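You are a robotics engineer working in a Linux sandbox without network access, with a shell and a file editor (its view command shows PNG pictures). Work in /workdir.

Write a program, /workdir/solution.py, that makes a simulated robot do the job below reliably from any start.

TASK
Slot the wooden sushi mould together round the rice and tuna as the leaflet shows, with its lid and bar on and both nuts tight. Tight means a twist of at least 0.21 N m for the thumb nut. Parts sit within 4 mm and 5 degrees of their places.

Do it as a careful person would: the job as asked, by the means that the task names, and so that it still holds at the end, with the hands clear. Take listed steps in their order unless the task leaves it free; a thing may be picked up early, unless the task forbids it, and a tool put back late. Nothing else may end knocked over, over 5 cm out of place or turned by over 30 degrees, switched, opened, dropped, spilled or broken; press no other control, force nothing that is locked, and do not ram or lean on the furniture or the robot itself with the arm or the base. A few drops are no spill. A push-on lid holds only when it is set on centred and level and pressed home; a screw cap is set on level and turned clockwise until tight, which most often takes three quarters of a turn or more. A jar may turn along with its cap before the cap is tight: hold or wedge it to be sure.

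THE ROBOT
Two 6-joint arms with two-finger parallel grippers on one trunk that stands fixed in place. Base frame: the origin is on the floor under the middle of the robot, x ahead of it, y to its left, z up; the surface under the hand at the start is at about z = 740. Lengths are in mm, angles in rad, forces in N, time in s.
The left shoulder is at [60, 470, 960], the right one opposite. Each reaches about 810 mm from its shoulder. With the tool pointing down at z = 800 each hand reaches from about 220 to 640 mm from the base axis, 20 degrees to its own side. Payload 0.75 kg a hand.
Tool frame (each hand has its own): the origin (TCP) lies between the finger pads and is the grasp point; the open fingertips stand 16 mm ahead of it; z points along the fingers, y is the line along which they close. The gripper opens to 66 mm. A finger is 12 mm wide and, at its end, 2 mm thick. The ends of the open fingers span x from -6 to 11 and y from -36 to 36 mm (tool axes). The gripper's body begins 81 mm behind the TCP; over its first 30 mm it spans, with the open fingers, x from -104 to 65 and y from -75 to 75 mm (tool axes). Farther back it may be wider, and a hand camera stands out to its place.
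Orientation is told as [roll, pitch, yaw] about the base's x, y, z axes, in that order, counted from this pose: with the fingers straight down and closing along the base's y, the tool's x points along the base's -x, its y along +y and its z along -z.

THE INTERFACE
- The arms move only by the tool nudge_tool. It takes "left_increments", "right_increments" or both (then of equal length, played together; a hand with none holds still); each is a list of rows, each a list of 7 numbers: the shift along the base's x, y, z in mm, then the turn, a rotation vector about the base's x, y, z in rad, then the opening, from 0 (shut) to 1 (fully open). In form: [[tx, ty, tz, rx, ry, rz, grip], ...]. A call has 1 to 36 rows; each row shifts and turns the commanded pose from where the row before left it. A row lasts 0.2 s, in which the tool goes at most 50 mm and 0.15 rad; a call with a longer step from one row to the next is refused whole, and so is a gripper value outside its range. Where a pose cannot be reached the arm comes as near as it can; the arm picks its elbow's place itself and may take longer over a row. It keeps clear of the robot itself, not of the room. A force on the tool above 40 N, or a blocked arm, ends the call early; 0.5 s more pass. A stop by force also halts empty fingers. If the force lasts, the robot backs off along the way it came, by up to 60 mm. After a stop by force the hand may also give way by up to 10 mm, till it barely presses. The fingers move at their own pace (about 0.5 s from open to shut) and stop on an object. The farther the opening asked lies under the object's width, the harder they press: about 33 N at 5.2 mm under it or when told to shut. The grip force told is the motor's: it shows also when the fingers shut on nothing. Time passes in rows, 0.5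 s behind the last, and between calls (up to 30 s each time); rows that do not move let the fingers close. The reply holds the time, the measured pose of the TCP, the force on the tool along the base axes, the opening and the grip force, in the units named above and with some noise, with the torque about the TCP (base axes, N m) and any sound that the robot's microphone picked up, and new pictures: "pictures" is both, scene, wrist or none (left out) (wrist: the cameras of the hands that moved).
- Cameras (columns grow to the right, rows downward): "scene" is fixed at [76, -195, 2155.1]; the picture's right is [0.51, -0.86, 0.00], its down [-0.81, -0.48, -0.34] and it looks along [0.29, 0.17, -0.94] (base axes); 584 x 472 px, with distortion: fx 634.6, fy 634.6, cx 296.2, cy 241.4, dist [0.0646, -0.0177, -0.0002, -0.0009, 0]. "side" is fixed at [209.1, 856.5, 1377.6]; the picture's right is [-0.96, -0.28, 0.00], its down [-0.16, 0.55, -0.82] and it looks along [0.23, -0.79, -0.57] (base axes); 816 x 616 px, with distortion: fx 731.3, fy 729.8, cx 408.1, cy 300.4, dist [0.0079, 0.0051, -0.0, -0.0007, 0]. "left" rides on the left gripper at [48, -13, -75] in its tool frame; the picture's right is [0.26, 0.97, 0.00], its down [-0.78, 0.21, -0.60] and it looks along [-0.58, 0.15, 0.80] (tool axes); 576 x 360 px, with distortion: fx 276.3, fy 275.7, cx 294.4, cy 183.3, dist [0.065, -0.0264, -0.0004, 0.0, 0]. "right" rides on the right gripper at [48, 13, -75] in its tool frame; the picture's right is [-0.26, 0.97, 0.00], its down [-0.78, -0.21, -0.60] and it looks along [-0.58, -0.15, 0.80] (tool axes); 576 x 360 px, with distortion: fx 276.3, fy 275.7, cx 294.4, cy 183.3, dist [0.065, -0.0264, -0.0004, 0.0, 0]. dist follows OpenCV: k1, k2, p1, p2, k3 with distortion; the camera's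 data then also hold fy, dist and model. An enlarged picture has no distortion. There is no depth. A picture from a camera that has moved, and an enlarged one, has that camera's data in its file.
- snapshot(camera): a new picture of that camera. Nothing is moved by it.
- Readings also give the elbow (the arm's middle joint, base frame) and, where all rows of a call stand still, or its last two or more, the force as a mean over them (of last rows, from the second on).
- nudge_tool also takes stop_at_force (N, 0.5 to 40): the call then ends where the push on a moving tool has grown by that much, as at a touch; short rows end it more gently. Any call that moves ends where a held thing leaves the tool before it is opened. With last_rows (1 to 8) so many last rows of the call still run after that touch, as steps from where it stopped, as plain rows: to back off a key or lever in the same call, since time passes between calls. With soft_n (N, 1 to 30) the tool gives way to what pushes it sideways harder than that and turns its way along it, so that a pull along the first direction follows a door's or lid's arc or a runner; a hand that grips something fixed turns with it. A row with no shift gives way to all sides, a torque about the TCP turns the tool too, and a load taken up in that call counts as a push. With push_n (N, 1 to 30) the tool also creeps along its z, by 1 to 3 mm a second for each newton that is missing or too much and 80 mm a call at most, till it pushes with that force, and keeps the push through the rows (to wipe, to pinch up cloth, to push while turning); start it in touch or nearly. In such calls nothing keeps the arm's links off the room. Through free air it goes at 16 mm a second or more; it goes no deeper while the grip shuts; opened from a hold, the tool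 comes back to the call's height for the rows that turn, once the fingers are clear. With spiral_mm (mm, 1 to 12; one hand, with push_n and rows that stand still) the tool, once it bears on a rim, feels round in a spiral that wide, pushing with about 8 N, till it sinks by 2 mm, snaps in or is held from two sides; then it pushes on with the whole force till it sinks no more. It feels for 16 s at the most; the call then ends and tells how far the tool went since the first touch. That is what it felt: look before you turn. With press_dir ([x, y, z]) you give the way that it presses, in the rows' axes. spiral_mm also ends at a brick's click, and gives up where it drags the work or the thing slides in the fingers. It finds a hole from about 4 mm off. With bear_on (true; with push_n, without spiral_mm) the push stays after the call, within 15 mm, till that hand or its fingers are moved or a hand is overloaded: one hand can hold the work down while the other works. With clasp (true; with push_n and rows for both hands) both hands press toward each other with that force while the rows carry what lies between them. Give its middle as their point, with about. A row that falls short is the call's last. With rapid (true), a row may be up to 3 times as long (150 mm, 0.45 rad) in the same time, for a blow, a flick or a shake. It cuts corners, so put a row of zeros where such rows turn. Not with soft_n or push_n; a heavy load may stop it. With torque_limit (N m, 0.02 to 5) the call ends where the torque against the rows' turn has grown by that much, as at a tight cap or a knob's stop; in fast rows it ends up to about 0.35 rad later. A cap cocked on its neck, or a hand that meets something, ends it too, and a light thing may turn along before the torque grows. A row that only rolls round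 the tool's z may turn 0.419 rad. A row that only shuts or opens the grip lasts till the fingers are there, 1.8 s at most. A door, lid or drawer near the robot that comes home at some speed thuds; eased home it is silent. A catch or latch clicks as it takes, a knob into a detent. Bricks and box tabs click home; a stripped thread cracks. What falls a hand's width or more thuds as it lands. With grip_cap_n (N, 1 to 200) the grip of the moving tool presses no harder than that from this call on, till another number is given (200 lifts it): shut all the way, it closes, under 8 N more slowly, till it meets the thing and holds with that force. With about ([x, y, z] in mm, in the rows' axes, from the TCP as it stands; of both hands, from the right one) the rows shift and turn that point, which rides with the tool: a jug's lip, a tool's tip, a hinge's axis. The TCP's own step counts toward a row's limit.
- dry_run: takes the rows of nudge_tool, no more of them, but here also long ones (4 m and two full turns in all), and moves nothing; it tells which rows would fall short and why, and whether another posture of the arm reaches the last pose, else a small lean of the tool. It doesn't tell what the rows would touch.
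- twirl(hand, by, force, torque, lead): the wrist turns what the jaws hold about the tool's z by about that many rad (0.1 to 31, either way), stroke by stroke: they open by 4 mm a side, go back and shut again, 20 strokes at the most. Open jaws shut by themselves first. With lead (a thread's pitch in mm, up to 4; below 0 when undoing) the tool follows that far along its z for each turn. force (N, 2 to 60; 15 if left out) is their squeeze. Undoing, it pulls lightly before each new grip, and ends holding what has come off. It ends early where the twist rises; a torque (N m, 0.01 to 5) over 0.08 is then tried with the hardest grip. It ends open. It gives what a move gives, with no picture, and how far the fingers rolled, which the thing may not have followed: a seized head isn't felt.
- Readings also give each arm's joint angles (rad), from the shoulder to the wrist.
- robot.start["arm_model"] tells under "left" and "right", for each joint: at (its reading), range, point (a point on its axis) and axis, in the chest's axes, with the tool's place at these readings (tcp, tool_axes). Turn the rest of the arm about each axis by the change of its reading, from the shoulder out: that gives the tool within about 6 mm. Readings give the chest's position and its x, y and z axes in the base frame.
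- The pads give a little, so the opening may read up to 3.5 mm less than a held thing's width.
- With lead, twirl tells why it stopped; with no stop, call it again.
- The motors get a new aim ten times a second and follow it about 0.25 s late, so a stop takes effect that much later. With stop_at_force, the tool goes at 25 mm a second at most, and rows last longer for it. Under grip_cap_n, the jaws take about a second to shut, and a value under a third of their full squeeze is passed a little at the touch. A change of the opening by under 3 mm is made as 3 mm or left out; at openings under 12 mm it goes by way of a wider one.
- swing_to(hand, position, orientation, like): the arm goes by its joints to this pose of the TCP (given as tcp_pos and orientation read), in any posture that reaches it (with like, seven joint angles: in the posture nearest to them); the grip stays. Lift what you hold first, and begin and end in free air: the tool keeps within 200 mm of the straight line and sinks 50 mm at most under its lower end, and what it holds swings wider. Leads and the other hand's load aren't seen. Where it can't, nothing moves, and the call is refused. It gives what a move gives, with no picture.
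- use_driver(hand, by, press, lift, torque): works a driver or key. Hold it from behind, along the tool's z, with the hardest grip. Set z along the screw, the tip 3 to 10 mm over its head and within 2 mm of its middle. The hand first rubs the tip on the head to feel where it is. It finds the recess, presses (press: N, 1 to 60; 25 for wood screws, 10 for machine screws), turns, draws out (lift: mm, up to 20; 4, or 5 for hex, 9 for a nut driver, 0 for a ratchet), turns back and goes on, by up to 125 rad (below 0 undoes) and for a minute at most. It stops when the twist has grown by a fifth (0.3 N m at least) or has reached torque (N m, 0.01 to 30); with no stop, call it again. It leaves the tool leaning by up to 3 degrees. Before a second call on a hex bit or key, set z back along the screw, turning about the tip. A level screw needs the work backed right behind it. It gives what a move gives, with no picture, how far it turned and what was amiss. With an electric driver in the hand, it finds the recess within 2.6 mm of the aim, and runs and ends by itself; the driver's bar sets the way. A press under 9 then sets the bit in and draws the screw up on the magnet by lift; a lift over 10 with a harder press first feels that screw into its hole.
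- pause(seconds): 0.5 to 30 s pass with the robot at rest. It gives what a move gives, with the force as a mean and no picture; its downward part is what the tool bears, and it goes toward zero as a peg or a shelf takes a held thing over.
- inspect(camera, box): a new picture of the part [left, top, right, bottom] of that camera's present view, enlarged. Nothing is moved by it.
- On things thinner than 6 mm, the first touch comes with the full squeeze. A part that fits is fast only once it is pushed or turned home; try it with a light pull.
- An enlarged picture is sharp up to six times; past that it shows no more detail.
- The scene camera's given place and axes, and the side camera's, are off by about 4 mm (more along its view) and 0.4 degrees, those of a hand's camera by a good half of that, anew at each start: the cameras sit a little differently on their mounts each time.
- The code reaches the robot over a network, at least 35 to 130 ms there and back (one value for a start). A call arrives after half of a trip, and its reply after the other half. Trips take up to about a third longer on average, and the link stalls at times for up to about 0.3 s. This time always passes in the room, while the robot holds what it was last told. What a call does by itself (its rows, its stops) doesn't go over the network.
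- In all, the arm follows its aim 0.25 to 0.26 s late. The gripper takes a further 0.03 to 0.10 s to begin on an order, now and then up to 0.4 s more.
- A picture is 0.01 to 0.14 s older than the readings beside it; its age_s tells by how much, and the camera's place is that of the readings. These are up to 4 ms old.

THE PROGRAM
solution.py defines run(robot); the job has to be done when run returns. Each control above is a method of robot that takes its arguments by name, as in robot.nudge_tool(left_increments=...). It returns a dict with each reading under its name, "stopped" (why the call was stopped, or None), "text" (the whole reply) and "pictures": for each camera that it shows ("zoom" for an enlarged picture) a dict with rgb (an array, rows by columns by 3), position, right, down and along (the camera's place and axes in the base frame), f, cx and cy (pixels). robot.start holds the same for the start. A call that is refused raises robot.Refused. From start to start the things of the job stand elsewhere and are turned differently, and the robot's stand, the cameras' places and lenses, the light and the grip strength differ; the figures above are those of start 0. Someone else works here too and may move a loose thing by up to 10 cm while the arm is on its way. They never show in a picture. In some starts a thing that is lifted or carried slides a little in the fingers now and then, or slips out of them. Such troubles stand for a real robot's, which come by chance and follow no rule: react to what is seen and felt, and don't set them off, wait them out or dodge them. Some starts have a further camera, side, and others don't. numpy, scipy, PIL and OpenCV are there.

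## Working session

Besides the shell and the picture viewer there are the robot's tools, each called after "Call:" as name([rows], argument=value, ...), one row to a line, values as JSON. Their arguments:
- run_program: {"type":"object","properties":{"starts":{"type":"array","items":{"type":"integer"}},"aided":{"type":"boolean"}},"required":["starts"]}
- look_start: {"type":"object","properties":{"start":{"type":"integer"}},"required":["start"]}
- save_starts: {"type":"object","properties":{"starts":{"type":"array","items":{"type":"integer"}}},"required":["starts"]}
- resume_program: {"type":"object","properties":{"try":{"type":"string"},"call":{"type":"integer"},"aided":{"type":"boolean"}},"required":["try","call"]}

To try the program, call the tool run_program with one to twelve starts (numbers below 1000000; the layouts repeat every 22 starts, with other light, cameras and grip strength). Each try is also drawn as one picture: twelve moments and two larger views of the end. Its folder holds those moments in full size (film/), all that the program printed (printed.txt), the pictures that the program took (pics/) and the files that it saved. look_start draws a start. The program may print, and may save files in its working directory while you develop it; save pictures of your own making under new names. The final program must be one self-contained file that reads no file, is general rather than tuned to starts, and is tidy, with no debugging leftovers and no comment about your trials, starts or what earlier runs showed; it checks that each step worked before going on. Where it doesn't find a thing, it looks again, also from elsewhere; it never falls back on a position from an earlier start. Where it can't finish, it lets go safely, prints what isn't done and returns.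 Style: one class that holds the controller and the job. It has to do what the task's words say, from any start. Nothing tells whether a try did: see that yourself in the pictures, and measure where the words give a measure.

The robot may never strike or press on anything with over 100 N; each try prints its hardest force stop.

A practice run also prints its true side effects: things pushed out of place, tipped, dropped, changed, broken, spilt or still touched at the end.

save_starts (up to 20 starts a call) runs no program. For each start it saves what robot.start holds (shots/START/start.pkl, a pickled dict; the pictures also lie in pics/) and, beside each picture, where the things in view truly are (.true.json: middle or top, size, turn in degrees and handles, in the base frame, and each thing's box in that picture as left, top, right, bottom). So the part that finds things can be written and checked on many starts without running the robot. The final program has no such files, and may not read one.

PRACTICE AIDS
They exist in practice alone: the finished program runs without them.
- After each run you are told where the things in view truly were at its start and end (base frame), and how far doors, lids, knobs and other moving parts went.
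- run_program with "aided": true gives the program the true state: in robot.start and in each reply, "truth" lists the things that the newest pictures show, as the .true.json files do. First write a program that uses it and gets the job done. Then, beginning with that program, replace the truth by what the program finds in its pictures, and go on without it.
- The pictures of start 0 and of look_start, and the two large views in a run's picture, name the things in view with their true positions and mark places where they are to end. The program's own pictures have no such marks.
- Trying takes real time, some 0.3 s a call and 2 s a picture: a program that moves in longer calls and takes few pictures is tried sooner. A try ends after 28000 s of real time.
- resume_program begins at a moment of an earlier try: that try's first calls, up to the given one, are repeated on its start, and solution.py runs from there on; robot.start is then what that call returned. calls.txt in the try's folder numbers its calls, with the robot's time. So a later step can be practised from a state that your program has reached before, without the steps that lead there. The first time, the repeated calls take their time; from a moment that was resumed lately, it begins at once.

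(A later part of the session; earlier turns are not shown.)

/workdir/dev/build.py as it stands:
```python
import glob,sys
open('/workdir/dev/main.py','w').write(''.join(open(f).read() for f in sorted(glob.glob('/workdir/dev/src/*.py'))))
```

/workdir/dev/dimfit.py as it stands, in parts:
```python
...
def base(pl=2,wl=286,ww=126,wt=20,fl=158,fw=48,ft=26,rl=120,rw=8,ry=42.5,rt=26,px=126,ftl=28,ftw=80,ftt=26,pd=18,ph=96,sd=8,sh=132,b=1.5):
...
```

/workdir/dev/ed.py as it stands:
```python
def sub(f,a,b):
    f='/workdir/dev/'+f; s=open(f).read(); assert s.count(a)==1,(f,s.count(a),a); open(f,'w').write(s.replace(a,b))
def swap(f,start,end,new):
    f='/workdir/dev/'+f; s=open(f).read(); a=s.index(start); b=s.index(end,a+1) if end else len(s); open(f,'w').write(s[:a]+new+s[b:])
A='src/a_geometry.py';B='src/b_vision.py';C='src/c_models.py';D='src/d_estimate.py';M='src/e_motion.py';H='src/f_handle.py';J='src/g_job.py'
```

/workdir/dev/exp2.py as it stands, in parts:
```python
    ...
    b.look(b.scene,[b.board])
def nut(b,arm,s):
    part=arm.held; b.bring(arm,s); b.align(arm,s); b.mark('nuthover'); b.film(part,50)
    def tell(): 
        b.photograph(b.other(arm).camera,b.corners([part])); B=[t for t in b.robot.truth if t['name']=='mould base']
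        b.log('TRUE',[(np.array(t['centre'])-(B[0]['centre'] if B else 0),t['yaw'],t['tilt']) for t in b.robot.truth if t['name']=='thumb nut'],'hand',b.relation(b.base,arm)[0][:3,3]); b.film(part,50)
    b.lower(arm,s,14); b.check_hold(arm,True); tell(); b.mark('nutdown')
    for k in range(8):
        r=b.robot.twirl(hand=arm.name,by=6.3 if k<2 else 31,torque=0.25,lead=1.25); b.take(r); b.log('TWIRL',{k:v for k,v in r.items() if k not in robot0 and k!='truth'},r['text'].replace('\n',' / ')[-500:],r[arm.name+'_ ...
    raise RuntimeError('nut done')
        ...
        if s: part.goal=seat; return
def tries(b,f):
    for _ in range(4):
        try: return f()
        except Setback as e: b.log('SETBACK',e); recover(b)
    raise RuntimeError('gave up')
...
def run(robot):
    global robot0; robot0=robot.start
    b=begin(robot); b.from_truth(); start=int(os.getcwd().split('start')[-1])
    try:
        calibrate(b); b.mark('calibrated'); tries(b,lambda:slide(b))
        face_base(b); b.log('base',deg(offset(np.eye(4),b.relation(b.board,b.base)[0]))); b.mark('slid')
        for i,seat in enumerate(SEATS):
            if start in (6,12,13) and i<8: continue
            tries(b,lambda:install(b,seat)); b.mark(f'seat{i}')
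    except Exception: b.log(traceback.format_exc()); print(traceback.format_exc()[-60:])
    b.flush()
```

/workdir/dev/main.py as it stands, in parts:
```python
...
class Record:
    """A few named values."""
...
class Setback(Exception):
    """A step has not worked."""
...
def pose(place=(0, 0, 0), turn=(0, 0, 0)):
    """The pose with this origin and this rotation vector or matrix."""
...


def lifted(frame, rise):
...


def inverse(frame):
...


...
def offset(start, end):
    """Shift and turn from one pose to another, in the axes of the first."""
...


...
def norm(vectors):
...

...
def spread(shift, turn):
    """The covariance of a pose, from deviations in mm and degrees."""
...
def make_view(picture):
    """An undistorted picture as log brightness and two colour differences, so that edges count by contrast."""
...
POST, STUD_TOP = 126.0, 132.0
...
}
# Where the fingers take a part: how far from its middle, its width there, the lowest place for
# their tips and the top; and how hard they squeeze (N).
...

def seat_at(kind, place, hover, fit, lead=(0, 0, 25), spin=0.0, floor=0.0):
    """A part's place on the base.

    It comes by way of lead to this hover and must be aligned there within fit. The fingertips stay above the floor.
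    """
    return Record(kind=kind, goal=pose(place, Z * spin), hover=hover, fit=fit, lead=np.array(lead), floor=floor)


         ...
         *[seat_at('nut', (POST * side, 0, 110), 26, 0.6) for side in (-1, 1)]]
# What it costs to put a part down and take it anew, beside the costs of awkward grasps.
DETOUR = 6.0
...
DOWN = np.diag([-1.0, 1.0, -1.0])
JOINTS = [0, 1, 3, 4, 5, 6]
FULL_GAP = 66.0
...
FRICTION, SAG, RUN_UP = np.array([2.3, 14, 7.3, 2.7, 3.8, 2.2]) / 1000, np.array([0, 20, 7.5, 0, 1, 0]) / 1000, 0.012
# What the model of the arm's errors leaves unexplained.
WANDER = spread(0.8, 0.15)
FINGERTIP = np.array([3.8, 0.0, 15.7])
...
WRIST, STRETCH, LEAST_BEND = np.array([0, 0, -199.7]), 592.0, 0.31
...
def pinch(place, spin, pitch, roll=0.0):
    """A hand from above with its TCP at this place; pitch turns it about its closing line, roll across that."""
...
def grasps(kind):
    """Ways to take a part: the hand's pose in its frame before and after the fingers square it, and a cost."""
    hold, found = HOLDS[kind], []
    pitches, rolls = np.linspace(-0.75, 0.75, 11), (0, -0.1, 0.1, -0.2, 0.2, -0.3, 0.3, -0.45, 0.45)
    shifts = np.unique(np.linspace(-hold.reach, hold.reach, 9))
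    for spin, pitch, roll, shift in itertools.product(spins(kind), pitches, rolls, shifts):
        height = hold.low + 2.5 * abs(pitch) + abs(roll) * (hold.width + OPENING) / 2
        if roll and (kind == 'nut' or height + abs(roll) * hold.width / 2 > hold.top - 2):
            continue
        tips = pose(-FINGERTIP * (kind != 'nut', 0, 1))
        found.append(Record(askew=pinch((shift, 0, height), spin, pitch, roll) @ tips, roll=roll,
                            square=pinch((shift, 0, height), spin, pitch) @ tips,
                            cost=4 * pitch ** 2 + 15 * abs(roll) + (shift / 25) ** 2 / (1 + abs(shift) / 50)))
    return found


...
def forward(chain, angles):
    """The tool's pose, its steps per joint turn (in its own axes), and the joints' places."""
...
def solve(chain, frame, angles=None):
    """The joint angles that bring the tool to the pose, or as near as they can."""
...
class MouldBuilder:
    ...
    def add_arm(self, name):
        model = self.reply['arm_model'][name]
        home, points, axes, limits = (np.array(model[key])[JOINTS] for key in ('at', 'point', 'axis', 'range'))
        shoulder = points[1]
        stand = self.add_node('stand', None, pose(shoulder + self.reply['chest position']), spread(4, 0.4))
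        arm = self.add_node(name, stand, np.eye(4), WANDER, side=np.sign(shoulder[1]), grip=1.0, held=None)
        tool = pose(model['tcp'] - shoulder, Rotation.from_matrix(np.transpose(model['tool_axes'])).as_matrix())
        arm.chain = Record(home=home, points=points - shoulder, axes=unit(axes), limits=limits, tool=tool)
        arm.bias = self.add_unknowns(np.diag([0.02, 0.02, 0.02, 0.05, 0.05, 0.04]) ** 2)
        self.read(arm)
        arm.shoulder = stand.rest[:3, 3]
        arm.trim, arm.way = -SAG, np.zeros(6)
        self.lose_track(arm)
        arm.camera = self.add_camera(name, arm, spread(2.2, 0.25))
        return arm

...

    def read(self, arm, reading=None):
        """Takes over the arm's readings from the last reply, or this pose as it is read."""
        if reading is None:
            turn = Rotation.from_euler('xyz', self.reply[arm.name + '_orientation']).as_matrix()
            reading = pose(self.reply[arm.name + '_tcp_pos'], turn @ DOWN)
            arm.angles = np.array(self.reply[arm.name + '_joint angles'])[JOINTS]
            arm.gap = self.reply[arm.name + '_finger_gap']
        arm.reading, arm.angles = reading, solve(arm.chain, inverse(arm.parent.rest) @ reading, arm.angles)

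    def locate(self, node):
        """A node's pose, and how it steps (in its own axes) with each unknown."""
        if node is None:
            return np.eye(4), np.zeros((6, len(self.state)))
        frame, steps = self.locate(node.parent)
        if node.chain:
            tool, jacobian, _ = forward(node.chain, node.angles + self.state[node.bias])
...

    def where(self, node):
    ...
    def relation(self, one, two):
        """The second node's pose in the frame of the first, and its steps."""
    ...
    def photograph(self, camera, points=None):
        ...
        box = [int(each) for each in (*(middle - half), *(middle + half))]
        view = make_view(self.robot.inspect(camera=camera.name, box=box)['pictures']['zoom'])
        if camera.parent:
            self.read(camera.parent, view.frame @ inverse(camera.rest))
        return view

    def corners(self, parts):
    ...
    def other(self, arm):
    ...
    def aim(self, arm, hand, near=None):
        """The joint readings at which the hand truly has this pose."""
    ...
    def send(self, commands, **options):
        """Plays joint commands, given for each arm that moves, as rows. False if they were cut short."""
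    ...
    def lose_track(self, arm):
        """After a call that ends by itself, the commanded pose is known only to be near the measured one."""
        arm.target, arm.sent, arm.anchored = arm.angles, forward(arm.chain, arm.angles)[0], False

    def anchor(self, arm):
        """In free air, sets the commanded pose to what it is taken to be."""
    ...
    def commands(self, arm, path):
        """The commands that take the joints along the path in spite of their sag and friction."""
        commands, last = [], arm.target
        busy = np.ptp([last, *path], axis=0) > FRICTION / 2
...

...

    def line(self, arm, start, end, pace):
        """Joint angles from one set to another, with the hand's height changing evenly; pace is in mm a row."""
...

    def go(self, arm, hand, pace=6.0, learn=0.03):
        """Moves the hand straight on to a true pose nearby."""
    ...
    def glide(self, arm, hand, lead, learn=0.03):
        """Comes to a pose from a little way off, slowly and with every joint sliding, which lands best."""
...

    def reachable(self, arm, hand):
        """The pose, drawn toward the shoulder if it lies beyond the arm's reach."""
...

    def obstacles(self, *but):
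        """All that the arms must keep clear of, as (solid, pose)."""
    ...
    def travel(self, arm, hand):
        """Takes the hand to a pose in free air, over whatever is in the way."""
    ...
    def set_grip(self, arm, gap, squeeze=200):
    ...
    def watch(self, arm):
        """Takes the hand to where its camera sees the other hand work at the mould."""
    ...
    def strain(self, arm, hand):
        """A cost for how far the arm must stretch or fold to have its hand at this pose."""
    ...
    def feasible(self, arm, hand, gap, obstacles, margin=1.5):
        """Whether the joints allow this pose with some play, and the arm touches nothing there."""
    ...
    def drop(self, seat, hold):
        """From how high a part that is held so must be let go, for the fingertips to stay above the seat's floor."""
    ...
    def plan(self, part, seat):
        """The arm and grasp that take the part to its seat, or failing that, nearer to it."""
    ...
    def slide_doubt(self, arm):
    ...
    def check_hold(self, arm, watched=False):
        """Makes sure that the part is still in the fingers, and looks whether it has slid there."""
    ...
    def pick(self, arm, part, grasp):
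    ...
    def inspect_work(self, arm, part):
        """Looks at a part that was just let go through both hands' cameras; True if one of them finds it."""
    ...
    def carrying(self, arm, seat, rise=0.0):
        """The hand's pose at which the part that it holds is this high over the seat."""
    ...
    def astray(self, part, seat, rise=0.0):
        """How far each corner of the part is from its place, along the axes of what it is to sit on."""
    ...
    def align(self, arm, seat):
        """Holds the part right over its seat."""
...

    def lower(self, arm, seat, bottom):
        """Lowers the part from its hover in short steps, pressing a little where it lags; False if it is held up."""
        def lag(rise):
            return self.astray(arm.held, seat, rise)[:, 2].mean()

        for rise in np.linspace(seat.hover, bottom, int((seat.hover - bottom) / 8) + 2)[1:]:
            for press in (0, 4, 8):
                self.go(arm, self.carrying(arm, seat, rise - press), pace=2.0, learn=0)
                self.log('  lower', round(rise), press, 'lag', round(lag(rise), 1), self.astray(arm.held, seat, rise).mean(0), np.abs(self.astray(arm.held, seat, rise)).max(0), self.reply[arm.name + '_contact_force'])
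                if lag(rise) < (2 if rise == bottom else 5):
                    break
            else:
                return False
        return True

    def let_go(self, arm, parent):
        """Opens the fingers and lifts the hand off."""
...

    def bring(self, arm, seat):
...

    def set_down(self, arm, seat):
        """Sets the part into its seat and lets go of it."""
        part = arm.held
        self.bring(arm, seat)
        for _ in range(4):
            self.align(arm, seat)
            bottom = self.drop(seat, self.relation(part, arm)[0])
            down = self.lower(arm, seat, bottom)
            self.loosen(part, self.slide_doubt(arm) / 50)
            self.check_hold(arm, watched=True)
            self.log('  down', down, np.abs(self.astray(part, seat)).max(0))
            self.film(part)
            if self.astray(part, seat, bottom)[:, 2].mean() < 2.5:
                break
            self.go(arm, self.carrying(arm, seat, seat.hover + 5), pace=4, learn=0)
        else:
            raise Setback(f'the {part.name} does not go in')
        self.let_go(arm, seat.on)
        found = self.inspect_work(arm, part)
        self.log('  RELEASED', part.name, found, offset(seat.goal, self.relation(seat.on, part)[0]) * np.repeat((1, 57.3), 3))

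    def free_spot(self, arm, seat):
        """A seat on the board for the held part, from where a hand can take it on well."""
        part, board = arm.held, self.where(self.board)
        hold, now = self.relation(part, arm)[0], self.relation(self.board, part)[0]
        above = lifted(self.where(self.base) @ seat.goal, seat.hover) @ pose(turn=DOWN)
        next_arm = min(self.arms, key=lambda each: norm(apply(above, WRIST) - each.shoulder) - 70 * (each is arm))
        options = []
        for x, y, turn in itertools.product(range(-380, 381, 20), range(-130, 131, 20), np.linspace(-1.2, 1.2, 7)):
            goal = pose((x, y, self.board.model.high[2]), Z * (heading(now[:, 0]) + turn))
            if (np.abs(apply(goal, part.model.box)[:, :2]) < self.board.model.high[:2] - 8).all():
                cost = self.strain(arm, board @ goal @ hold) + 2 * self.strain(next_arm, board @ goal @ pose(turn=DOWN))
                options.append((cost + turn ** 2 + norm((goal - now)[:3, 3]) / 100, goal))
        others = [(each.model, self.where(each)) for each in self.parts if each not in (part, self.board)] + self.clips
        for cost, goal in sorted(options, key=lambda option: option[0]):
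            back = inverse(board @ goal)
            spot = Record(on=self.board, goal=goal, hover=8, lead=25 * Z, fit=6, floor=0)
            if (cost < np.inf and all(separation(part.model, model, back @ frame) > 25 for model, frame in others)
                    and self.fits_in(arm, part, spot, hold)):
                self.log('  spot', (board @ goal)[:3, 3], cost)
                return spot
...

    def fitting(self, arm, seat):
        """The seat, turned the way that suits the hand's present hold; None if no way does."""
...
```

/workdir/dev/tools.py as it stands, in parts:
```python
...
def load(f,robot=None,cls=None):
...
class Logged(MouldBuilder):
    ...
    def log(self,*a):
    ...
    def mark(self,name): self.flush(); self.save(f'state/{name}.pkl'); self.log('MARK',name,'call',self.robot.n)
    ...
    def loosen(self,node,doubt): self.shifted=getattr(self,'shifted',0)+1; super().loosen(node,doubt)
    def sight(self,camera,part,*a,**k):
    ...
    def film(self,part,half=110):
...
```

```bash
cd /workdir/dev
cat > /tmp/e1.py <<'EOF'
import sys; sys.path.insert(0,'/workdir/dev')
from ed import *
swap(D,"    def read(self, arm","    def locate(",'''    def read(self, arm):
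        """Takes over the arm's readings from the last reply."""
        turn = Rotation.from_euler('xyz', self.reply[arm.name + '_orientation']).as_matrix()
        arm.reading, arm.gap = pose(self.reply[arm.name + '_tcp_pos'], turn @ DOWN), self.reply[arm.name + '_finger_gap']
        arm.angles = solve(arm.chain, inverse(arm.parent.rest) @ arm.reading,
                           np.array(self.reply[arm.name + '_joint angles'])[JOINTS])

''')
sub(D,"""        view = make_view(self.robot.inspect(camera=camera.name, box=box)['pictures']['zoom'])
        if camera.parent:
            self.read(camera.parent, view.frame @ inverse(camera.rest))
        return view
""","""        return make_view(self.robot.inspect(camera=camera.name, box=box)['pictures']['zoom'])
""")
sub(D,"arm.trim, arm.way = -SAG, np.zeros(6)","arm.trim, arm.way = -SAG, np.ones(6)")
sub(M,"""        arm.target, arm.sent, arm.anchored = arm.angles, forward(arm.chain, arm.angles)[0], False
""","""        arm.target = arm.stuck = arm.angles
        arm.sent, arm.anchored = forward(arm.chain, arm.angles)[0], False
""")
swap(M,"        commands, last = [], arm.target","    def line(",'''        commands = []
        for angles in path:
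            ahead = (angles - arm.stuck) * arm.way
            back = ahead < -0.002
            arm.way, arm.stuck = np.where(back, -arm.way, arm.way), np.where(back | (ahead > 0), angles, arm.stuck)
            commands.append(angles + arm.trim + arm.way * FRICTION)
            commands[-1][2] = max(commands[-1][2], LEAST_BEND)
        arm.target = path[-1]
        return commands

    def learn(self, arm, most):
        """Puts the joints' miss of their aim down to the arm's sag, up to so many rad."""
        miss = (arm.target - arm.angles).clip(-most, most)
        arm.trim = (arm.trim + miss - 0.55 * miss.clip(-0.004, 0.004)).clip(-0.1, 0.1)

    def follow(self, arm, path, learn=0.03, **options):
        """Takes the joints along a path; False if the arm was stopped."""
        done = self.send({arm: self.commands(arm, path)}, **options)
        self.learn(arm, learn)
        return done

''')
sub(M,"""    def reachable(self""",'''    def wiggle(self, arm, hand, radius):
        """Circles the hand level round a pose, which works a part past the edges that it rests on."""
        turns = np.arange(1, 21) * np.pi / 4
        radii = radius * np.minimum(turns / np.pi, (turns[-1] - turns) / np.pi).clip(max=1)
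        return self.follow(arm, [self.aim(arm, pose(each * np.array([np.cos(turn), np.sin(turn), 0])) @ hand, arm.target)
                                 for each, turn in zip(radii, turns)], learn=0)

    def reachable(self''')
swap(C,"def seat_at(","# What it costs to put",'''def seat_at(kind, place, entry, fit, lead=(0, 0, 25), spin=0.0, floor=0.0, clear=0):
    """A part's place on the base.

    It comes by way of lead and is aligned within fit while it is clear of all; so high over its place it
    begins to go in. The fingertips stay above the floor.
    """
    return Record(kind=kind, goal=pose(place, Z * spin), entry=entry, hover=max(entry, clear) + 4, fit=fit,
                  lead=np.array(lead), floor=floor)


# The leaflet's steps, in their order.
SEATS = [seat_at('rice', (0, 0, 28), 0, 0.9),
         *[seat_at('tuna', (38.8 * side, 0, 52), 0, 0.9, (8 * side, 0, 25)) for side in (1, -1)],
         *[seat_at('long wall', (0, 31 * side, 20), 8, 0.7, (0, 12 * side, 40), floor=63.5) for side in (1, -1)],
         *[seat_at('end wall', (86 * side, 0, 20), 25, 0.8, spin=np.pi / 2, floor=63.5, clear=50) for side in (-1, 1)],
         seat_at('lid', (0, 0, 63), 7, 0.8),
         seat_at('bar', (0, 0, 96), 36, 0.7),
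         *[seat_at('nut', (POST * side, 0, 117), 15, 0.7) for side in (-1, 1)]]
''')
sub(C,"WANDER = spread(0.8, 0.15)","WANDER = spread(0.6, 0.15)")
sub(C,"cost=4 * pitch ** 2 + 15 * abs(roll) + (shift / 25) ** 2 / (1 + abs(shift) / 50)))","cost=4 * pitch ** 2 + 15 * abs(roll) + abs(shift) / hold.lever))")
swap(C,"# Where the fingers take a part","def seat_at",'''# Where the fingers take a part: how far from its middle at most, and what counts as far; its width there, the
# lowest place for their tips and the top; and how hard they squeeze (N).
HOLDS = {kind: Record(reach=reach, lever=lever, width=width, low=low, top=top, squeeze=squeeze)
         for kind, (reach, lever, width, low, top, squeeze) in {
             'rice': (30, 20, 46, 9, 24, 4), 'tuna': (12, 20, 46, 2.5, 11, 4), 'long wall': (60, 15, 12, 39, 50, 200),
             'end wall': (36, 7, 12, 35, 50, 200), 'lid': (24, 20, 24, 19, 32, 200), 'bar': (120, 15, 26, 3, 14, 200),
             'nut': (0, 1, 30, 3, 16, 200)}.items()}


''')
sub(H,"spot = Record(on=self.board, goal=goal, hover=8, lead=25 * Z, fit=6, floor=0)","spot = Record(on=self.board, goal=goal, entry=0, hover=8, lead=25 * Z, fit=6, floor=0)")
swap(H,"    def lower(","    def let_go(",'''    def lower(self, arm, seat, bottom):
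        """Lowers the part from its hover in short steps, and wiggles it where it is held up."""
        def lag():
            miss = self.astray(arm.held, seat, rise)
            self.log('  lower', round(rise), miss.mean(0), np.abs(miss).max(0), self.reply[arm.name + '_contact_force'])
            return miss[:, 2].mean()

        for rise in np.linspace(seat.hover, bottom, int((seat.hover - bottom) / 5) + 2)[1:]:
            self.go(arm, self.carrying(arm, seat, rise), pace=2.0, learn=0)
            if lag() < 2.2 or not seat.entry:
                self.learn(arm, 0.005 * (rise > seat.entry))
            elif not any(self.wiggle(arm, self.carrying(arm, seat, rise - radius), radius) and lag() < 2.2
                         for radius in (1.5, 2.5, 3.5)):
                break

''')
swap(H,"    def set_down(","    def free_spot(",'''    def set_down(self, arm, seat):
        """Sets the part into its seat and lets go of it."""
        part = arm.held
        self.bring(arm, seat)
        for _ in range(4):
            self.align(arm, seat)
            bottom = self.drop(seat, self.relation(part, arm)[0])
            self.lower(arm, seat, bottom)
            self.loosen(part, self.slide_doubt(arm) / 50)
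            self.check_hold(arm, watched=True)
            self.log('  down', self.astray(part, seat).mean(0), np.abs(self.astray(part, seat)).max(0))
            self.film(part)
            if self.astray(part, seat)[:, 2].mean() < max(bottom + 2.5, seat.entry - 5):
                break
            self.go(arm, self.carrying(arm, seat, seat.hover + 5), pace=4, learn=0)
        else:
            raise Setback(f'the {part.name} does not go in')
        self.let_go(arm, seat.on)
        found = self.inspect_work(arm, part)
        self.log('  RELEASED', part.name, found, offset(seat.goal, self.relation(seat.on, part)[0]) * np.repeat((1, 57.3), 3))

    def press_home(self, arm, part, seat, turn):
        """Presses a part that stands proud in its seat down with the shut fingers, turned so in the part's frame."""
        hold = HOLDS[part.name]
        for depth in (5, 9, 13, 17):
            miss = offset(seat.goal, self.relation(seat.on, part)[0])
            if self.astray(part, seat)[:, 2].max() < 1.3:
                return
            self.set_grip(arm, 0)
            for share in (1, 0.5, 0):
                spot = (share * hold.reach * np.clip(-miss[4] / 0.012, -1, 1), 0, hold.top + 5 * abs(turn[2, 0]))
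                hand = self.where(part) @ pose(spot, turn) @ pose(-FINGERTIP)
                if self.strain(arm, hand) < np.inf and self.feasible(arm, hand, 0, self.obstacles(part), 4):
                    break
            self.travel(arm, lifted(hand, 30))
            self.glide(arm, lifted(hand, 3), 20 * Z)
            pressed = pose(self.where(part)[:3, 0] * np.clip(-3 * miss[0], -4, 4) - Z * (depth + miss[2])) @ hand
            self.go(arm, pressed, pace=2.0, learn=0)
            self.log('  press', depth, spot, (self.where(arm) - hand)[:3, 3], self.reply[arm.name + '_contact_force'])
            self.wiggle(arm, pressed, 2.0)
            self.log('  press', (self.where(arm) - hand)[:3, 3], self.reply[arm.name + '_contact_force'])
            self.go(arm, lifted(hand, 45), pace=6)
            self.set_grip(arm, FULL_GAP)
            self.loosen(part, spread((1, 0.4, 1 + miss[2]), 1))
            found = self.inspect_work(arm, part)
            self.log('  PRESSED', part.name, found, offset(seat.goal, self.relation(seat.on, part)[0]) * np.repeat((1, 57.3), 3))

''')
EOF
python /tmp/e1.py && python build.py && python - <<'EOF'
s=open('/workdir/dev/exp2.py').read()
a=s.index('def nut(');b=s.index('def tries')
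s=s[:a]+'''def nut(b,arm,part,s,probe):
    def tell():
        b.sight(b.other(arm).camera,part,spread((.2,.2,2),.2),[part]); B=[t for t in b.robot.truth if t['name']=='mould base']
        b.log('TRUE',[(np.array(t['centre'])-(B[0]['centre'] if B else 0),t['yaw']) for t in b.robot.truth if t['name']=='thumb nut' and t['centre'][2]>850],'est',b.relation(b.base,part)[0][:3,3],'hand',b.relation(b.base,arm)[0][:3,3])
    def twist(): return round(float(np.array(b.reply[arm.name+'_moment'])@arm.reading[:3,2]),3)
    def hand(dz=0): return b.where(b.base)@pinch((s.goal[0,3],0,b.relation(b.base,part)[0][2,3]+4+15.7+dz),0,0)
    def at(H,roll):
        q=b.aim(arm,H); return H@pose(turn=Z*(roll-q[5]))
    b.mark('nuton'); b.set_grip(arm,46); b.travel(arm,at(hand(40),-2.7))
    for k in range(12):
        b.glide(arm,at(hand(),-2.7),12*Z,learn=0.006); tell(); b.set_grip(arm,0,15); t0=twist()
        end=b.aim(arm,at(hand(-1.3),2.7),arm.target); end[5]=2.7
        ok=b.follow(arm,list(np.linspace(arm.target,end,41)[1:]),0,torque_limit=0.25)
        b.log('STROKE',k,ok,'q6',arm.angles[5],'gap',arm.gap,'tw',t0,twist(),b.reply[arm.name+'_contact_force'],b.reply[arm.name+'_gripper_force'])
        b.loosen(part,spread((.05,.05,1),.05))
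        if not ok or twist()>.25: break
        b.set_grip(arm,46)
    tell(); b.mark('nutlow'); b.set_grip(arm,46); b.glide(arm,at(hand(),-1.5),12*Z,learn=0.006)
    if not arm.anchored: b.go(arm,at(hand(40),-1.5)); b.anchor(arm); b.glide(arm,at(hand(),-1.5),25*Z); b.glide(arm,at(hand(),-1.5),12*Z,learn=0.006)
    for cap in probe:
        b.set_grip(arm,0,cap); L=[]
        for k in range(14):
            q=arm.target.copy(); q[5]+=0.015 if k<8 else 0.05; b.follow(arm,[q]*3,0); L.append((round(float(arm.angles[5]),3),twist()))
        b.log('TIGHT',cap,b.reply[arm.name+'_gripper_force'],L); tell()
    b.set_grip(arm,46); b.go(arm,lifted(b.where(arm),50))
def install(b,seat):
    for _ in range(3):
        part=min([p for p in b.kind(seat.kind) if not p.goal],key=lambda p:norm(b.where(p)[:3,3]-(b.where(b.base)@seat.goal)[:3,3]))
        arm,grasp=b.plan(part,seat); b.watch(b.other(arm)); b.pick(arm,part,grasp); s=b.fitting(arm,seat); turn=b.relation(part,arm)[0][:3,:3]
        b.set_down(arm,s or b.free_spot(arm,seat))
        if s:
            part.goal=seat
            if 'wall' in seat.kind or seat.kind=='bar': b.press_home(arm,part,s,turn)
            if seat.kind=='nut': nut(b,arm,part,s,(15,25,200) if seat is SEATS[-1] else (15,))
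            return
'''+s[b:]
s=s.replace("if start in (6,12,13) and i<8","if start in (6,12) and i<8")
open('/workdir/dev/exp2.py','w').write(s)
EOF
python - <<'EOF'
import sys; sys.path.insert(0,'/workdir/dev')
from exp2 import *
b,_=load('/workdir/runs/023_start3/state/seat4.pkl'); b.log=lambda *a:print(*a)
for i,seat in list(enumerate(SEATS))[5:9]:
    for part in b.kind(seat.kind)[:1]:
        t=time.time(); arm,g=b.plan(part,seat); print(i,time.time()-t,b.drop(seat,g.square))
EOF
```

```text
PLAN end wall right cost 0.8 direct [10.3  0.  48.6] pitch 0.45 roll 0
5 0.29581665992736816 9.549827670556141
PLAN end wall right cost 1.8 direct [10.3  0.  48.6] pitch 0.45 roll 0
6 0.13193035125732422 9.549827670556141
PLAN lid left cost 0.1 direct [ 6.1  0.  34.3] pitch 0.15 roll 0
7 0.2197873592376709 0
PLAN bar left cost 2.9 direct [-5.7  0.  19.6] pitch 0.6 roll 0
8 0.12192249298095703 0
```

Call:
run_program(starts=[6,12,0,3,5,7,8,11], aided=true)

```text
start 6: the program ran to its end; ended at 1098 s after 471 calls; force stops 0; side effects: none; picture: runs/024_start6/film.png
truly, at the start (base frame, mm): mould base middle [396.0, 139.0, 815.0], turned -154.0 degrees; rice bar middle [336.0, 437.0, 760.0], turned -6.0 degrees; tuna slice middle [659.0, 385.0, 752.0], turned -94.0 degrees; tuna slice middle [390.0, 308.0, 754.0], turned 16.0 degrees; long wall middle [398.0, -173.0, 774.0], turned -89.0 degrees; long wall middle [453.0, -172.0, 774.0], turned -89.0 degrees; end wall middle [512.0, -125.0, 774.0], turned -89.0 degrees; end wall middle [567.0, -124.0, 774.0], turned -89.0 degrees; mould lid middle [511.0, 473.0, 765.0], turned -121.0 degrees; clamp bar middle [631.0, 100.0, 756.0], turned 90.0 degrees; thumb nut middle [583.0, -249.0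, 757.0], turned -109.0 degrees; thumb nut middle [658.0, -142.0, 757.0], turned 1.0 degrees; black cutting board middle [507.0, 109.0, 748.0], turned -89.0 degrees
truly, at the end (base frame, mm): mould base middle [276.0, -23.0, 806.0], turned -90.0 degrees; rice bar middle [336.0, 437.0, 760.0], turned -6.0 degrees; tuna slice middle [659.0, 385.0, 752.0], turned -93.0 degrees; tuna slice middle [390.0, 308.0, 754.0], turned 16.0 degrees; long wall middle [398.0, -173.0, 774.0], turned -89.0 degrees; long wall middle [453.0, -172.0, 774.0], turned -89.0 degrees; end wall middle [512.0, -126.0, 774.0], turned -89.0 degrees; end wall middle [567.0, -125.0, 774.0], turned -89.0 degrees; mould lid middle [511.0, 472.0, 765.0], turned -121.0 degrees; clamp bar middle [276.0, -23.0, 843.0], turned 90.0 degrees; thumb nut middle [277.0, -149.0, 858.0], turned 79.0 degrees; thumb nut middle [275.0, 103.0, 865.0], turned 9.0 degrees; black cutting board middle [507.0, 109.0, 748.0], turned -89.0 degrees

start 12: the program ran to its end; ended at 905 s after 426 calls; force stops 0; side effects: none; picture: runs/024_start12/film.png
truly, at the start (base frame, mm): mould base middle [369.0, 53.0, 815.0], turned -5.0 degrees; rice bar middle [352.0, 425.0, 760.0], turned 32.0 degrees; tuna slice middle [406.0, 276.0, 754.0], turned 94.0 degrees; tuna slice middle [556.0, 486.0, 752.0], turned 126.0 degrees; long wall middle [392.0, -210.0, 774.0], turned -90.0 degrees; long wall middle [447.0, -210.0, 774.0], turned -90.0 degrees; end wall middle [507.0, -165.0, 774.0], turned -90.0 degrees; end wall middle [562.0, -165.0, 774.0], turned -90.0 degrees; mould lid middle [571.0, 334.0, 765.0], turned 103.0 degrees; clamp bar middle [567.0, 70.0, 756.0], turned -90.0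 degrees; thumb nut middle [543.0, -358.0, 748.0], turned 133.0 degrees; thumb nut middle [650.0, -166.0, 757.0], turned -88.0 degrees; black cutting board middle [507.0, 70.0, 748.0], turned -90.0 degrees
truly, at the end (base frame, mm): mould base middle [279.0, -26.0, 806.0], turned 90.0 degrees; rice bar middle [351.0, 425.0, 760.0], turned 32.0 degrees; tuna slice middle [406.0, 276.0, 754.0], turned 94.0 degrees; tuna slice middle [556.0, 486.0, 752.0], turned 126.0 degrees; long wall middle [392.0, -210.0, 774.0], turned -90.0 degrees; long wall middle [447.0, -210.0, 774.0], turned -90.0 degrees; end wall middle [507.0, -165.0, 774.0], turned -90.0 degrees; end wall middle [562.0, -165.0, 774.0], turned -90.0 degrees; mould lid middle [571.0, 334.0, 765.0], turned 103.0 degrees; clamp bar middle [279.0, -26.0, 843.0], turned -91.0 degrees; thumb nut middle [145.0, -142.0, 748.0], turned -160.0 degrees; thumb nut middle [280.0, 100.0, 865.0], turned -66.0 degrees; black cutting board middle [507.0, 70.0, 748.0], turned -90.0 degrees

start 0: the program ran to its end; ended at 1782 s after 901 calls; force stops 0; side effects: none; picture: runs/024_start0/film.png
truly, at the start (base frame, mm): mould base middle [374.0, 71.0, 815.0], turned 156.0 degrees; rice bar middle [353.0, 347.0, 760.0], turned 48.0 degrees; tuna slice middle [500.0, 376.0, 754.0], turned -93.0 degrees; tuna slice middle [494.0, 268.0, 754.0], turned -93.0 degrees; long wall middle [369.0, -232.0, 774.0], turned -93.0 degrees; long wall middle [424.0, -235.0, 774.0], turned -93.0 degrees; end wall middle [486.0, -193.0, 774.0], turned -93.0 degrees; end wall middle [541.0, -195.0, 774.0], turned -93.0 degrees; mould lid middle [634.0, 404.0, 765.0], turned -41.0 degrees; clamp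 bar middle [558.0, 39.0, 756.0], turned -93.0 degrees; thumb nut middle [604.0, -266.0, 757.0], turned -157.0 degrees; thumb nut middle [588.0, -348.0, 757.0], turned -64.0 degrees; black cutting board middle [498.0, 42.0, 748.0], turned -93.0 degrees
truly, at the end (base frame, mm): mould base middle [266.0, -26.0, 806.0], turned 88.0 degrees; rice bar middle [266.0, -27.0, 780.0], turned 88.0 degrees; tuna slice middle [264.0, -63.0, 797.0], turned 88.0 degrees; tuna slice middle [268.0, 13.0, 797.0], turned 88.0 degrees; long wall middle [235.0, -25.0, 785.0], turned 88.0 degrees; long wall middle [297.0, -27.0, 785.0], turned 87.0 degrees; end wall middle [262.0, -112.0, 785.0], turned 178.0 degrees; end wall middle [270.0, 60.0, 785.0], turned 178.0 degrees; mould lid middle [265.0, -27.0, 819.0], turned -92.0 degrees; clamp bar middle [266.0, -26.0, 843.0], turned -92.0 degrees; thumb nut middle [261.0, -152.0, 858.0], turned 85.0 degrees; thumb nut middle [271.0, 100.0, 865.0], turned 118.0 degrees; black cutting board middle [498.0, 42.0, 748.0], turned -93.0 degrees

start 3: the program ran to its end; ended at 812 s after 461 calls; force stops 0; side effects: press end1 is still touched; picture: runs/024_start3/film.png
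truly, at the start (base frame, mm): mould base middle [349.0, 108.0, 814.0], turned -139.0 degrees; rice bar middle [344.0, 448.0, 759.0], turned 60.0 degrees; tuna slice middle [423.0, 313.0, 754.0], turned 99.0 degrees; tuna slice middle [492.0, 346.0, 754.0], turned -90.0 degrees; long wall middle [392.0, -160.0, 774.0], turned -90.0 degrees; long wall middle [447.0, -160.0, 774.0], turned -90.0 degrees; end wall middle [507.0, -115.0, 774.0], turned -90.0 degrees; end wall middle [562.0, -115.0, 774.0], turned -90.0 degrees; mould lid middle [590.0, 466.0, 765.0], turned -108.0 degrees; clamp bar middle [567.0, 120.0, 756.0], turned -90.0 degrees; thumb nut middle [535.0, -216.0, 757.0], turned 58.0 degrees; thumb nut middle [640.0, -315.0, 748.0], turned 12.0 degrees; black cutting board middle [507.0, 120.0, 748.0], turned -90.0 degrees
truly, at the end (base frame, mm): mould base middle [277.0, -32.0, 806.0], turned -91.0 degrees; rice bar middle [278.0, -32.0, 780.0], turned 90.0 degrees; tuna slice middle [279.0, 9.0, 797.0], turned 90.0 degrees; tuna slice middle [280.0, -68.0, 797.0], turned 91.0 degrees; long wall middle [248.0, -32.0, 787.0], turned 89.0 degrees; long wall middle [354.0, -63.0, 832.0], turned -111.0 degrees; end wall middle [319.0, -144.0, 815.0], turned -148.0 degrees; end wall middle [392.0, -13.0, 914.0], turned -138.0 degrees; mould lid middle [590.0, 466.0, 765.0], turned -107.0 degrees; clamp bar middle [567.0, 120.0, 756.0], turned -90.0 degrees; thumb nut middle [535.0, -216.0, 757.0], turned 58.0 degrees; thumb nut middle [640.0, -315.0, 748.0], turned 12.0 degrees; black cutting board middle [507.0, 120.0, 748.0], turned -90.0 degrees; sushi mould leaflet middle [770.0, 76.0, 873.0], turned -90.0 degrees
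ts way')
main.Setback: the right arm was stopped on its way

start 5: the program ran to its end; ended at 1419 s after 738 calls; force stops 2, the hardest at 46 N; side effects: none; picture: runs/024_start5/film.png
truly, at the start (base frame, mm): mould base middle [398.0, 27.0, 815.0], turned -93.0 degrees; rice bar middle [348.0, 354.0, 761.0], turned 137.0 degrees; tuna slice middle [488.0, 412.0, 754.0], turned -24.0 degrees; tuna slice middle [486.0, 235.0, 754.0], turned 29.0 degrees; long wall middle [372.0, -257.0, 774.0], turned -91.0 degrees; long wall middle [427.0, -258.0, 774.0], turned -91.0 degrees; end wall middle [488.0, -214.0, 774.0], turned -91.0 degrees; end wall middle [543.0, -215.0, 774.0], turned -91.0 degrees; mould lid middle [643.0, 298.0, 765.0], turned -21.0 degrees; clamp bar middle [552.0, 20.0, 756.0], turned -91.0 degrees; thumb nut middle [588.0, -249.0, 757.0], turned 87.0 degrees; thumb nut middle [511.0, -318.0, 757.0], turned 163.0 degrees; black cutting board middle [492.0, 21.0, 748.0], turned -91.0 degrees
truly, at the end (base frame, mm): mould base middle [269.0, -19.0, 806.0], turned -88.0 degrees; rice bar middle [270.0, -18.0, 780.0], turned 92.0 degrees; tuna slice middle [272.0, -58.0, 797.0], turned 92.0 degrees; tuna slice middle [269.0, 18.0, 797.0], turned 92.0 degrees; long wall middle [237.0, -20.0, 785.0], turned 92.0 degrees; long wall middle [300.0, -17.0, 785.0], turned 92.0 degrees; end wall middle [271.0, -104.0, 785.0], turned -178.0 degrees; end wall middle [266.0, 67.0, 785.0], turned -178.0 degrees; mould lid middle [268.0, -19.0, 819.0], turned -88.0 degrees; clamp bar middle [269.0, -19.0, 843.0], turned -88.0 degrees; thumb nut middle [264.0, 107.0, 865.0], turned 95.0 degrees; thumb nut middle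 [273.0, -144.0, 858.0], turned 92.0 degrees; black cutting board middle [492.0, 21.0, 748.0], turned -91.0 degrees

start 7: the program ran to its end; ended at 1487 s after 717 calls; force stops 0; side effects: none; picture: runs/024_start7/film.png
truly, at the start (base frame, mm): mould base middle [452.0, 20.0, 815.0], turned -90.0 degrees; rice bar middle [362.0, 347.0, 761.0], turned -50.0 degrees; tuna slice middle [499.0, 392.0, 754.0], turned 162.0 degrees; tuna slice middle [460.0, 220.0, 754.0], turned 1.0 degrees; long wall middle [392.0, -260.0, 774.0], turned -90.0 degrees; long wall middle [447.0, -260.0, 774.0], turned -90.0 degrees; end wall middle [507.0, -215.0, 774.0], turned -90.0 degrees; end wall middle [562.0, -215.0, 774.0], turned -90.0 degrees; mould lid middle [608.0, 273.0, 765.0], turned -112.0 degrees; clamp bar middle [567.0, 20.0, 756.0], turned -90.0 degrees; thumb nut middle [578.0, -313.0, 757.0], turned -77.0 degrees; thumb nut middle [585.0, -423.0, 748.0], turned 110.0 degrees; black cutting board middle [507.0, 20.0, 748.0], turned -90.0 degrees
truly, at the end (base frame, mm): mould base middle [274.0, -19.0, 806.0], turned -90.0 degrees; rice bar middle [275.0, -18.0, 780.0], turned -91.0 degrees; tuna slice middle [274.0, -57.0, 797.0], turned 89.0 degrees; tuna slice middle [275.0, 20.0, 797.0], turned 89.0 degrees; long wall middle [243.0, -19.0, 785.0], turned 89.0 degrees; long wall middle [305.0, -19.0, 785.0], turned -91.0 degrees; end wall middle [273.0, -105.0, 785.0], turned 179.0 degrees; end wall middle [275.0, 67.0, 785.0], turned 179.0 degrees; mould lid middle [274.0, -19.0, 819.0], turned 89.0 degrees; clamp bar middle [274.0, -18.0, 843.0], turned -90.0 degrees; thumb nut middle [273.0, -145.0, 858.0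], turned 52.0 degrees; thumb nut middle [394.0, -3.0, 757.0], turned 109.0 degrees
ies
    raise RuntimeError('gave up')
RuntimeError: gave up

start 8: the program ran to its end; ended at 1659 s after 834 calls; force stops 0; side effects: none; picture: runs/024_start8/film.png
truly, at the start (base frame, mm): mould base middle [419.0, 37.0, 815.0], turned 105.0 degrees; rice bar middle [432.0, 462.0, 752.0], turned 169.0 degrees; tuna slice middle [570.0, 251.0, 754.0], turned 7.0 degrees; tuna slice middle [473.0, 293.0, 754.0], turned 86.0 degrees; long wall middle [392.0, -260.0, 774.0], turned -90.0 degrees; long wall middle [447.0, -260.0, 774.0], turned -90.0 degrees; end wall middle [507.0, -215.0, 774.0], turned -90.0 degrees; end wall middle [562.0, -215.0, 774.0], turned -90.0 degrees; mould lid middle [579.0, 374.0, 765.0], turned 89.0 degrees; clamp bar middle [567.0, 20.0, 756.0], turned -90.0 degrees; thumb nut middle [627.0, -291.0, 757.0], turned -18.0 degrees; thumb nut middle [519.0, -418.0, 748.0], turned -67.0 degrees; black cutting board middle [507.0, 20.0, 748.0], turned -90.0 degrees
truly, at the end (base frame, mm): mould base middle [277.0, -28.0, 806.0], turned 92.0 degrees; rice bar middle [276.0, -27.0, 780.0], turned 92.0 degrees; tuna slice middle [277.0, -67.0, 797.0], turned -88.0 degrees; tuna slice middle [274.0, 9.0, 797.0], turned 92.0 degrees; long wall middle [246.0, -30.0, 785.0], turned 92.0 degrees; long wall middle [308.0, -27.0, 786.0], turned 92.0 degrees; end wall middle [280.0, -114.0, 785.0], turned -178.0 degrees; end wall middle [274.0, 58.0, 786.0], turned -178.0 degrees; mould lid middle [277.0, -29.0, 819.0], turned 92.0 degrees; clamp bar middle [277.0, -28.0, 843.0], turned -88.0 degrees; thumb nut middle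 [272.0, 98.0, 865.0], turned 95.0 degrees; thumb nut middle [282.0, -154.0, 858.0], turned 78.0 degrees; black cutting board middle [507.0, 20.0, 748.0], turned -90.0 degrees

start 11: the program ran to its end; ended at 1510 s after 743 calls; force stops 3, the hardest at 54 N; side effects: press nut0 is still touched; picture: runs/024_start11/film.png
truly, at the start (base frame, mm): mould base middle [361.0, 35.0, 815.0], turned 5.0 degrees; rice bar middle [367.0, 385.0, 761.0], turned 46.0 degrees; tuna slice middle [500.0, 435.0, 754.0], turned -173.0 degrees; tuna slice middle [503.0, 331.0, 754.0], turned 75.0 degrees; long wall middle [392.0, -210.0, 774.0], turned -90.0 degrees; long wall middle [447.0, -210.0, 774.0], turned -90.0 degrees; end wall middle [507.0, -165.0, 774.0], turned -90.0 degrees; end wall middle [562.0, -165.0, 774.0], turned -90.0 degrees; mould lid middle [640.0, 321.0, 765.0], turned -90.0 degrees; clamp bar middle [567.0, 70.0, 756.0], turned -90.0 degrees; thumb nut middle [582.0, -323.0, 757.0], turned -104.0 degrees; thumb nut middle [520.0, -358.0, 748.0], turned -39.0 degrees; black cutting board middle [507.0, 70.0, 748.0], turned -90.0 degrees
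truly, at the end (base frame, mm): mould base middle [288.0, -20.0, 806.0], turned 92.0 degrees; rice bar middle [290.0, -20.0, 780.0], turned -88.0 degrees; tuna slice middle [291.0, -60.0, 797.0], turned -88.0 degrees; tuna slice middle [288.0, 16.0, 797.0], turned 91.0 degrees; long wall middle [257.0, -21.0, 785.0], turned 92.0 degrees; long wall middle [319.0, -19.0, 785.0], turned -88.0 degrees; end wall middle [291.0, -106.0, 785.0], turned -178.0 degrees; end wall middle [286.0, 66.0, 785.0], turned -178.0 degrees; mould lid middle [289.0, -21.0, 819.0], turned -88.0 degrees; clamp bar middle [288.0, -19.0, 843.0], turned -88.0 degrees; thumb nut middle [279.0, 103.0, 898.0], turned -3.0 degrees; thumb nut middle [292.0, -146.0, 858.0], turned 58.0 degrees; black cutting board middle [508.0, 70.0, 748.0], turned -90.0 degrees
} down')
main.Setback: there is no room to put the nut down
```

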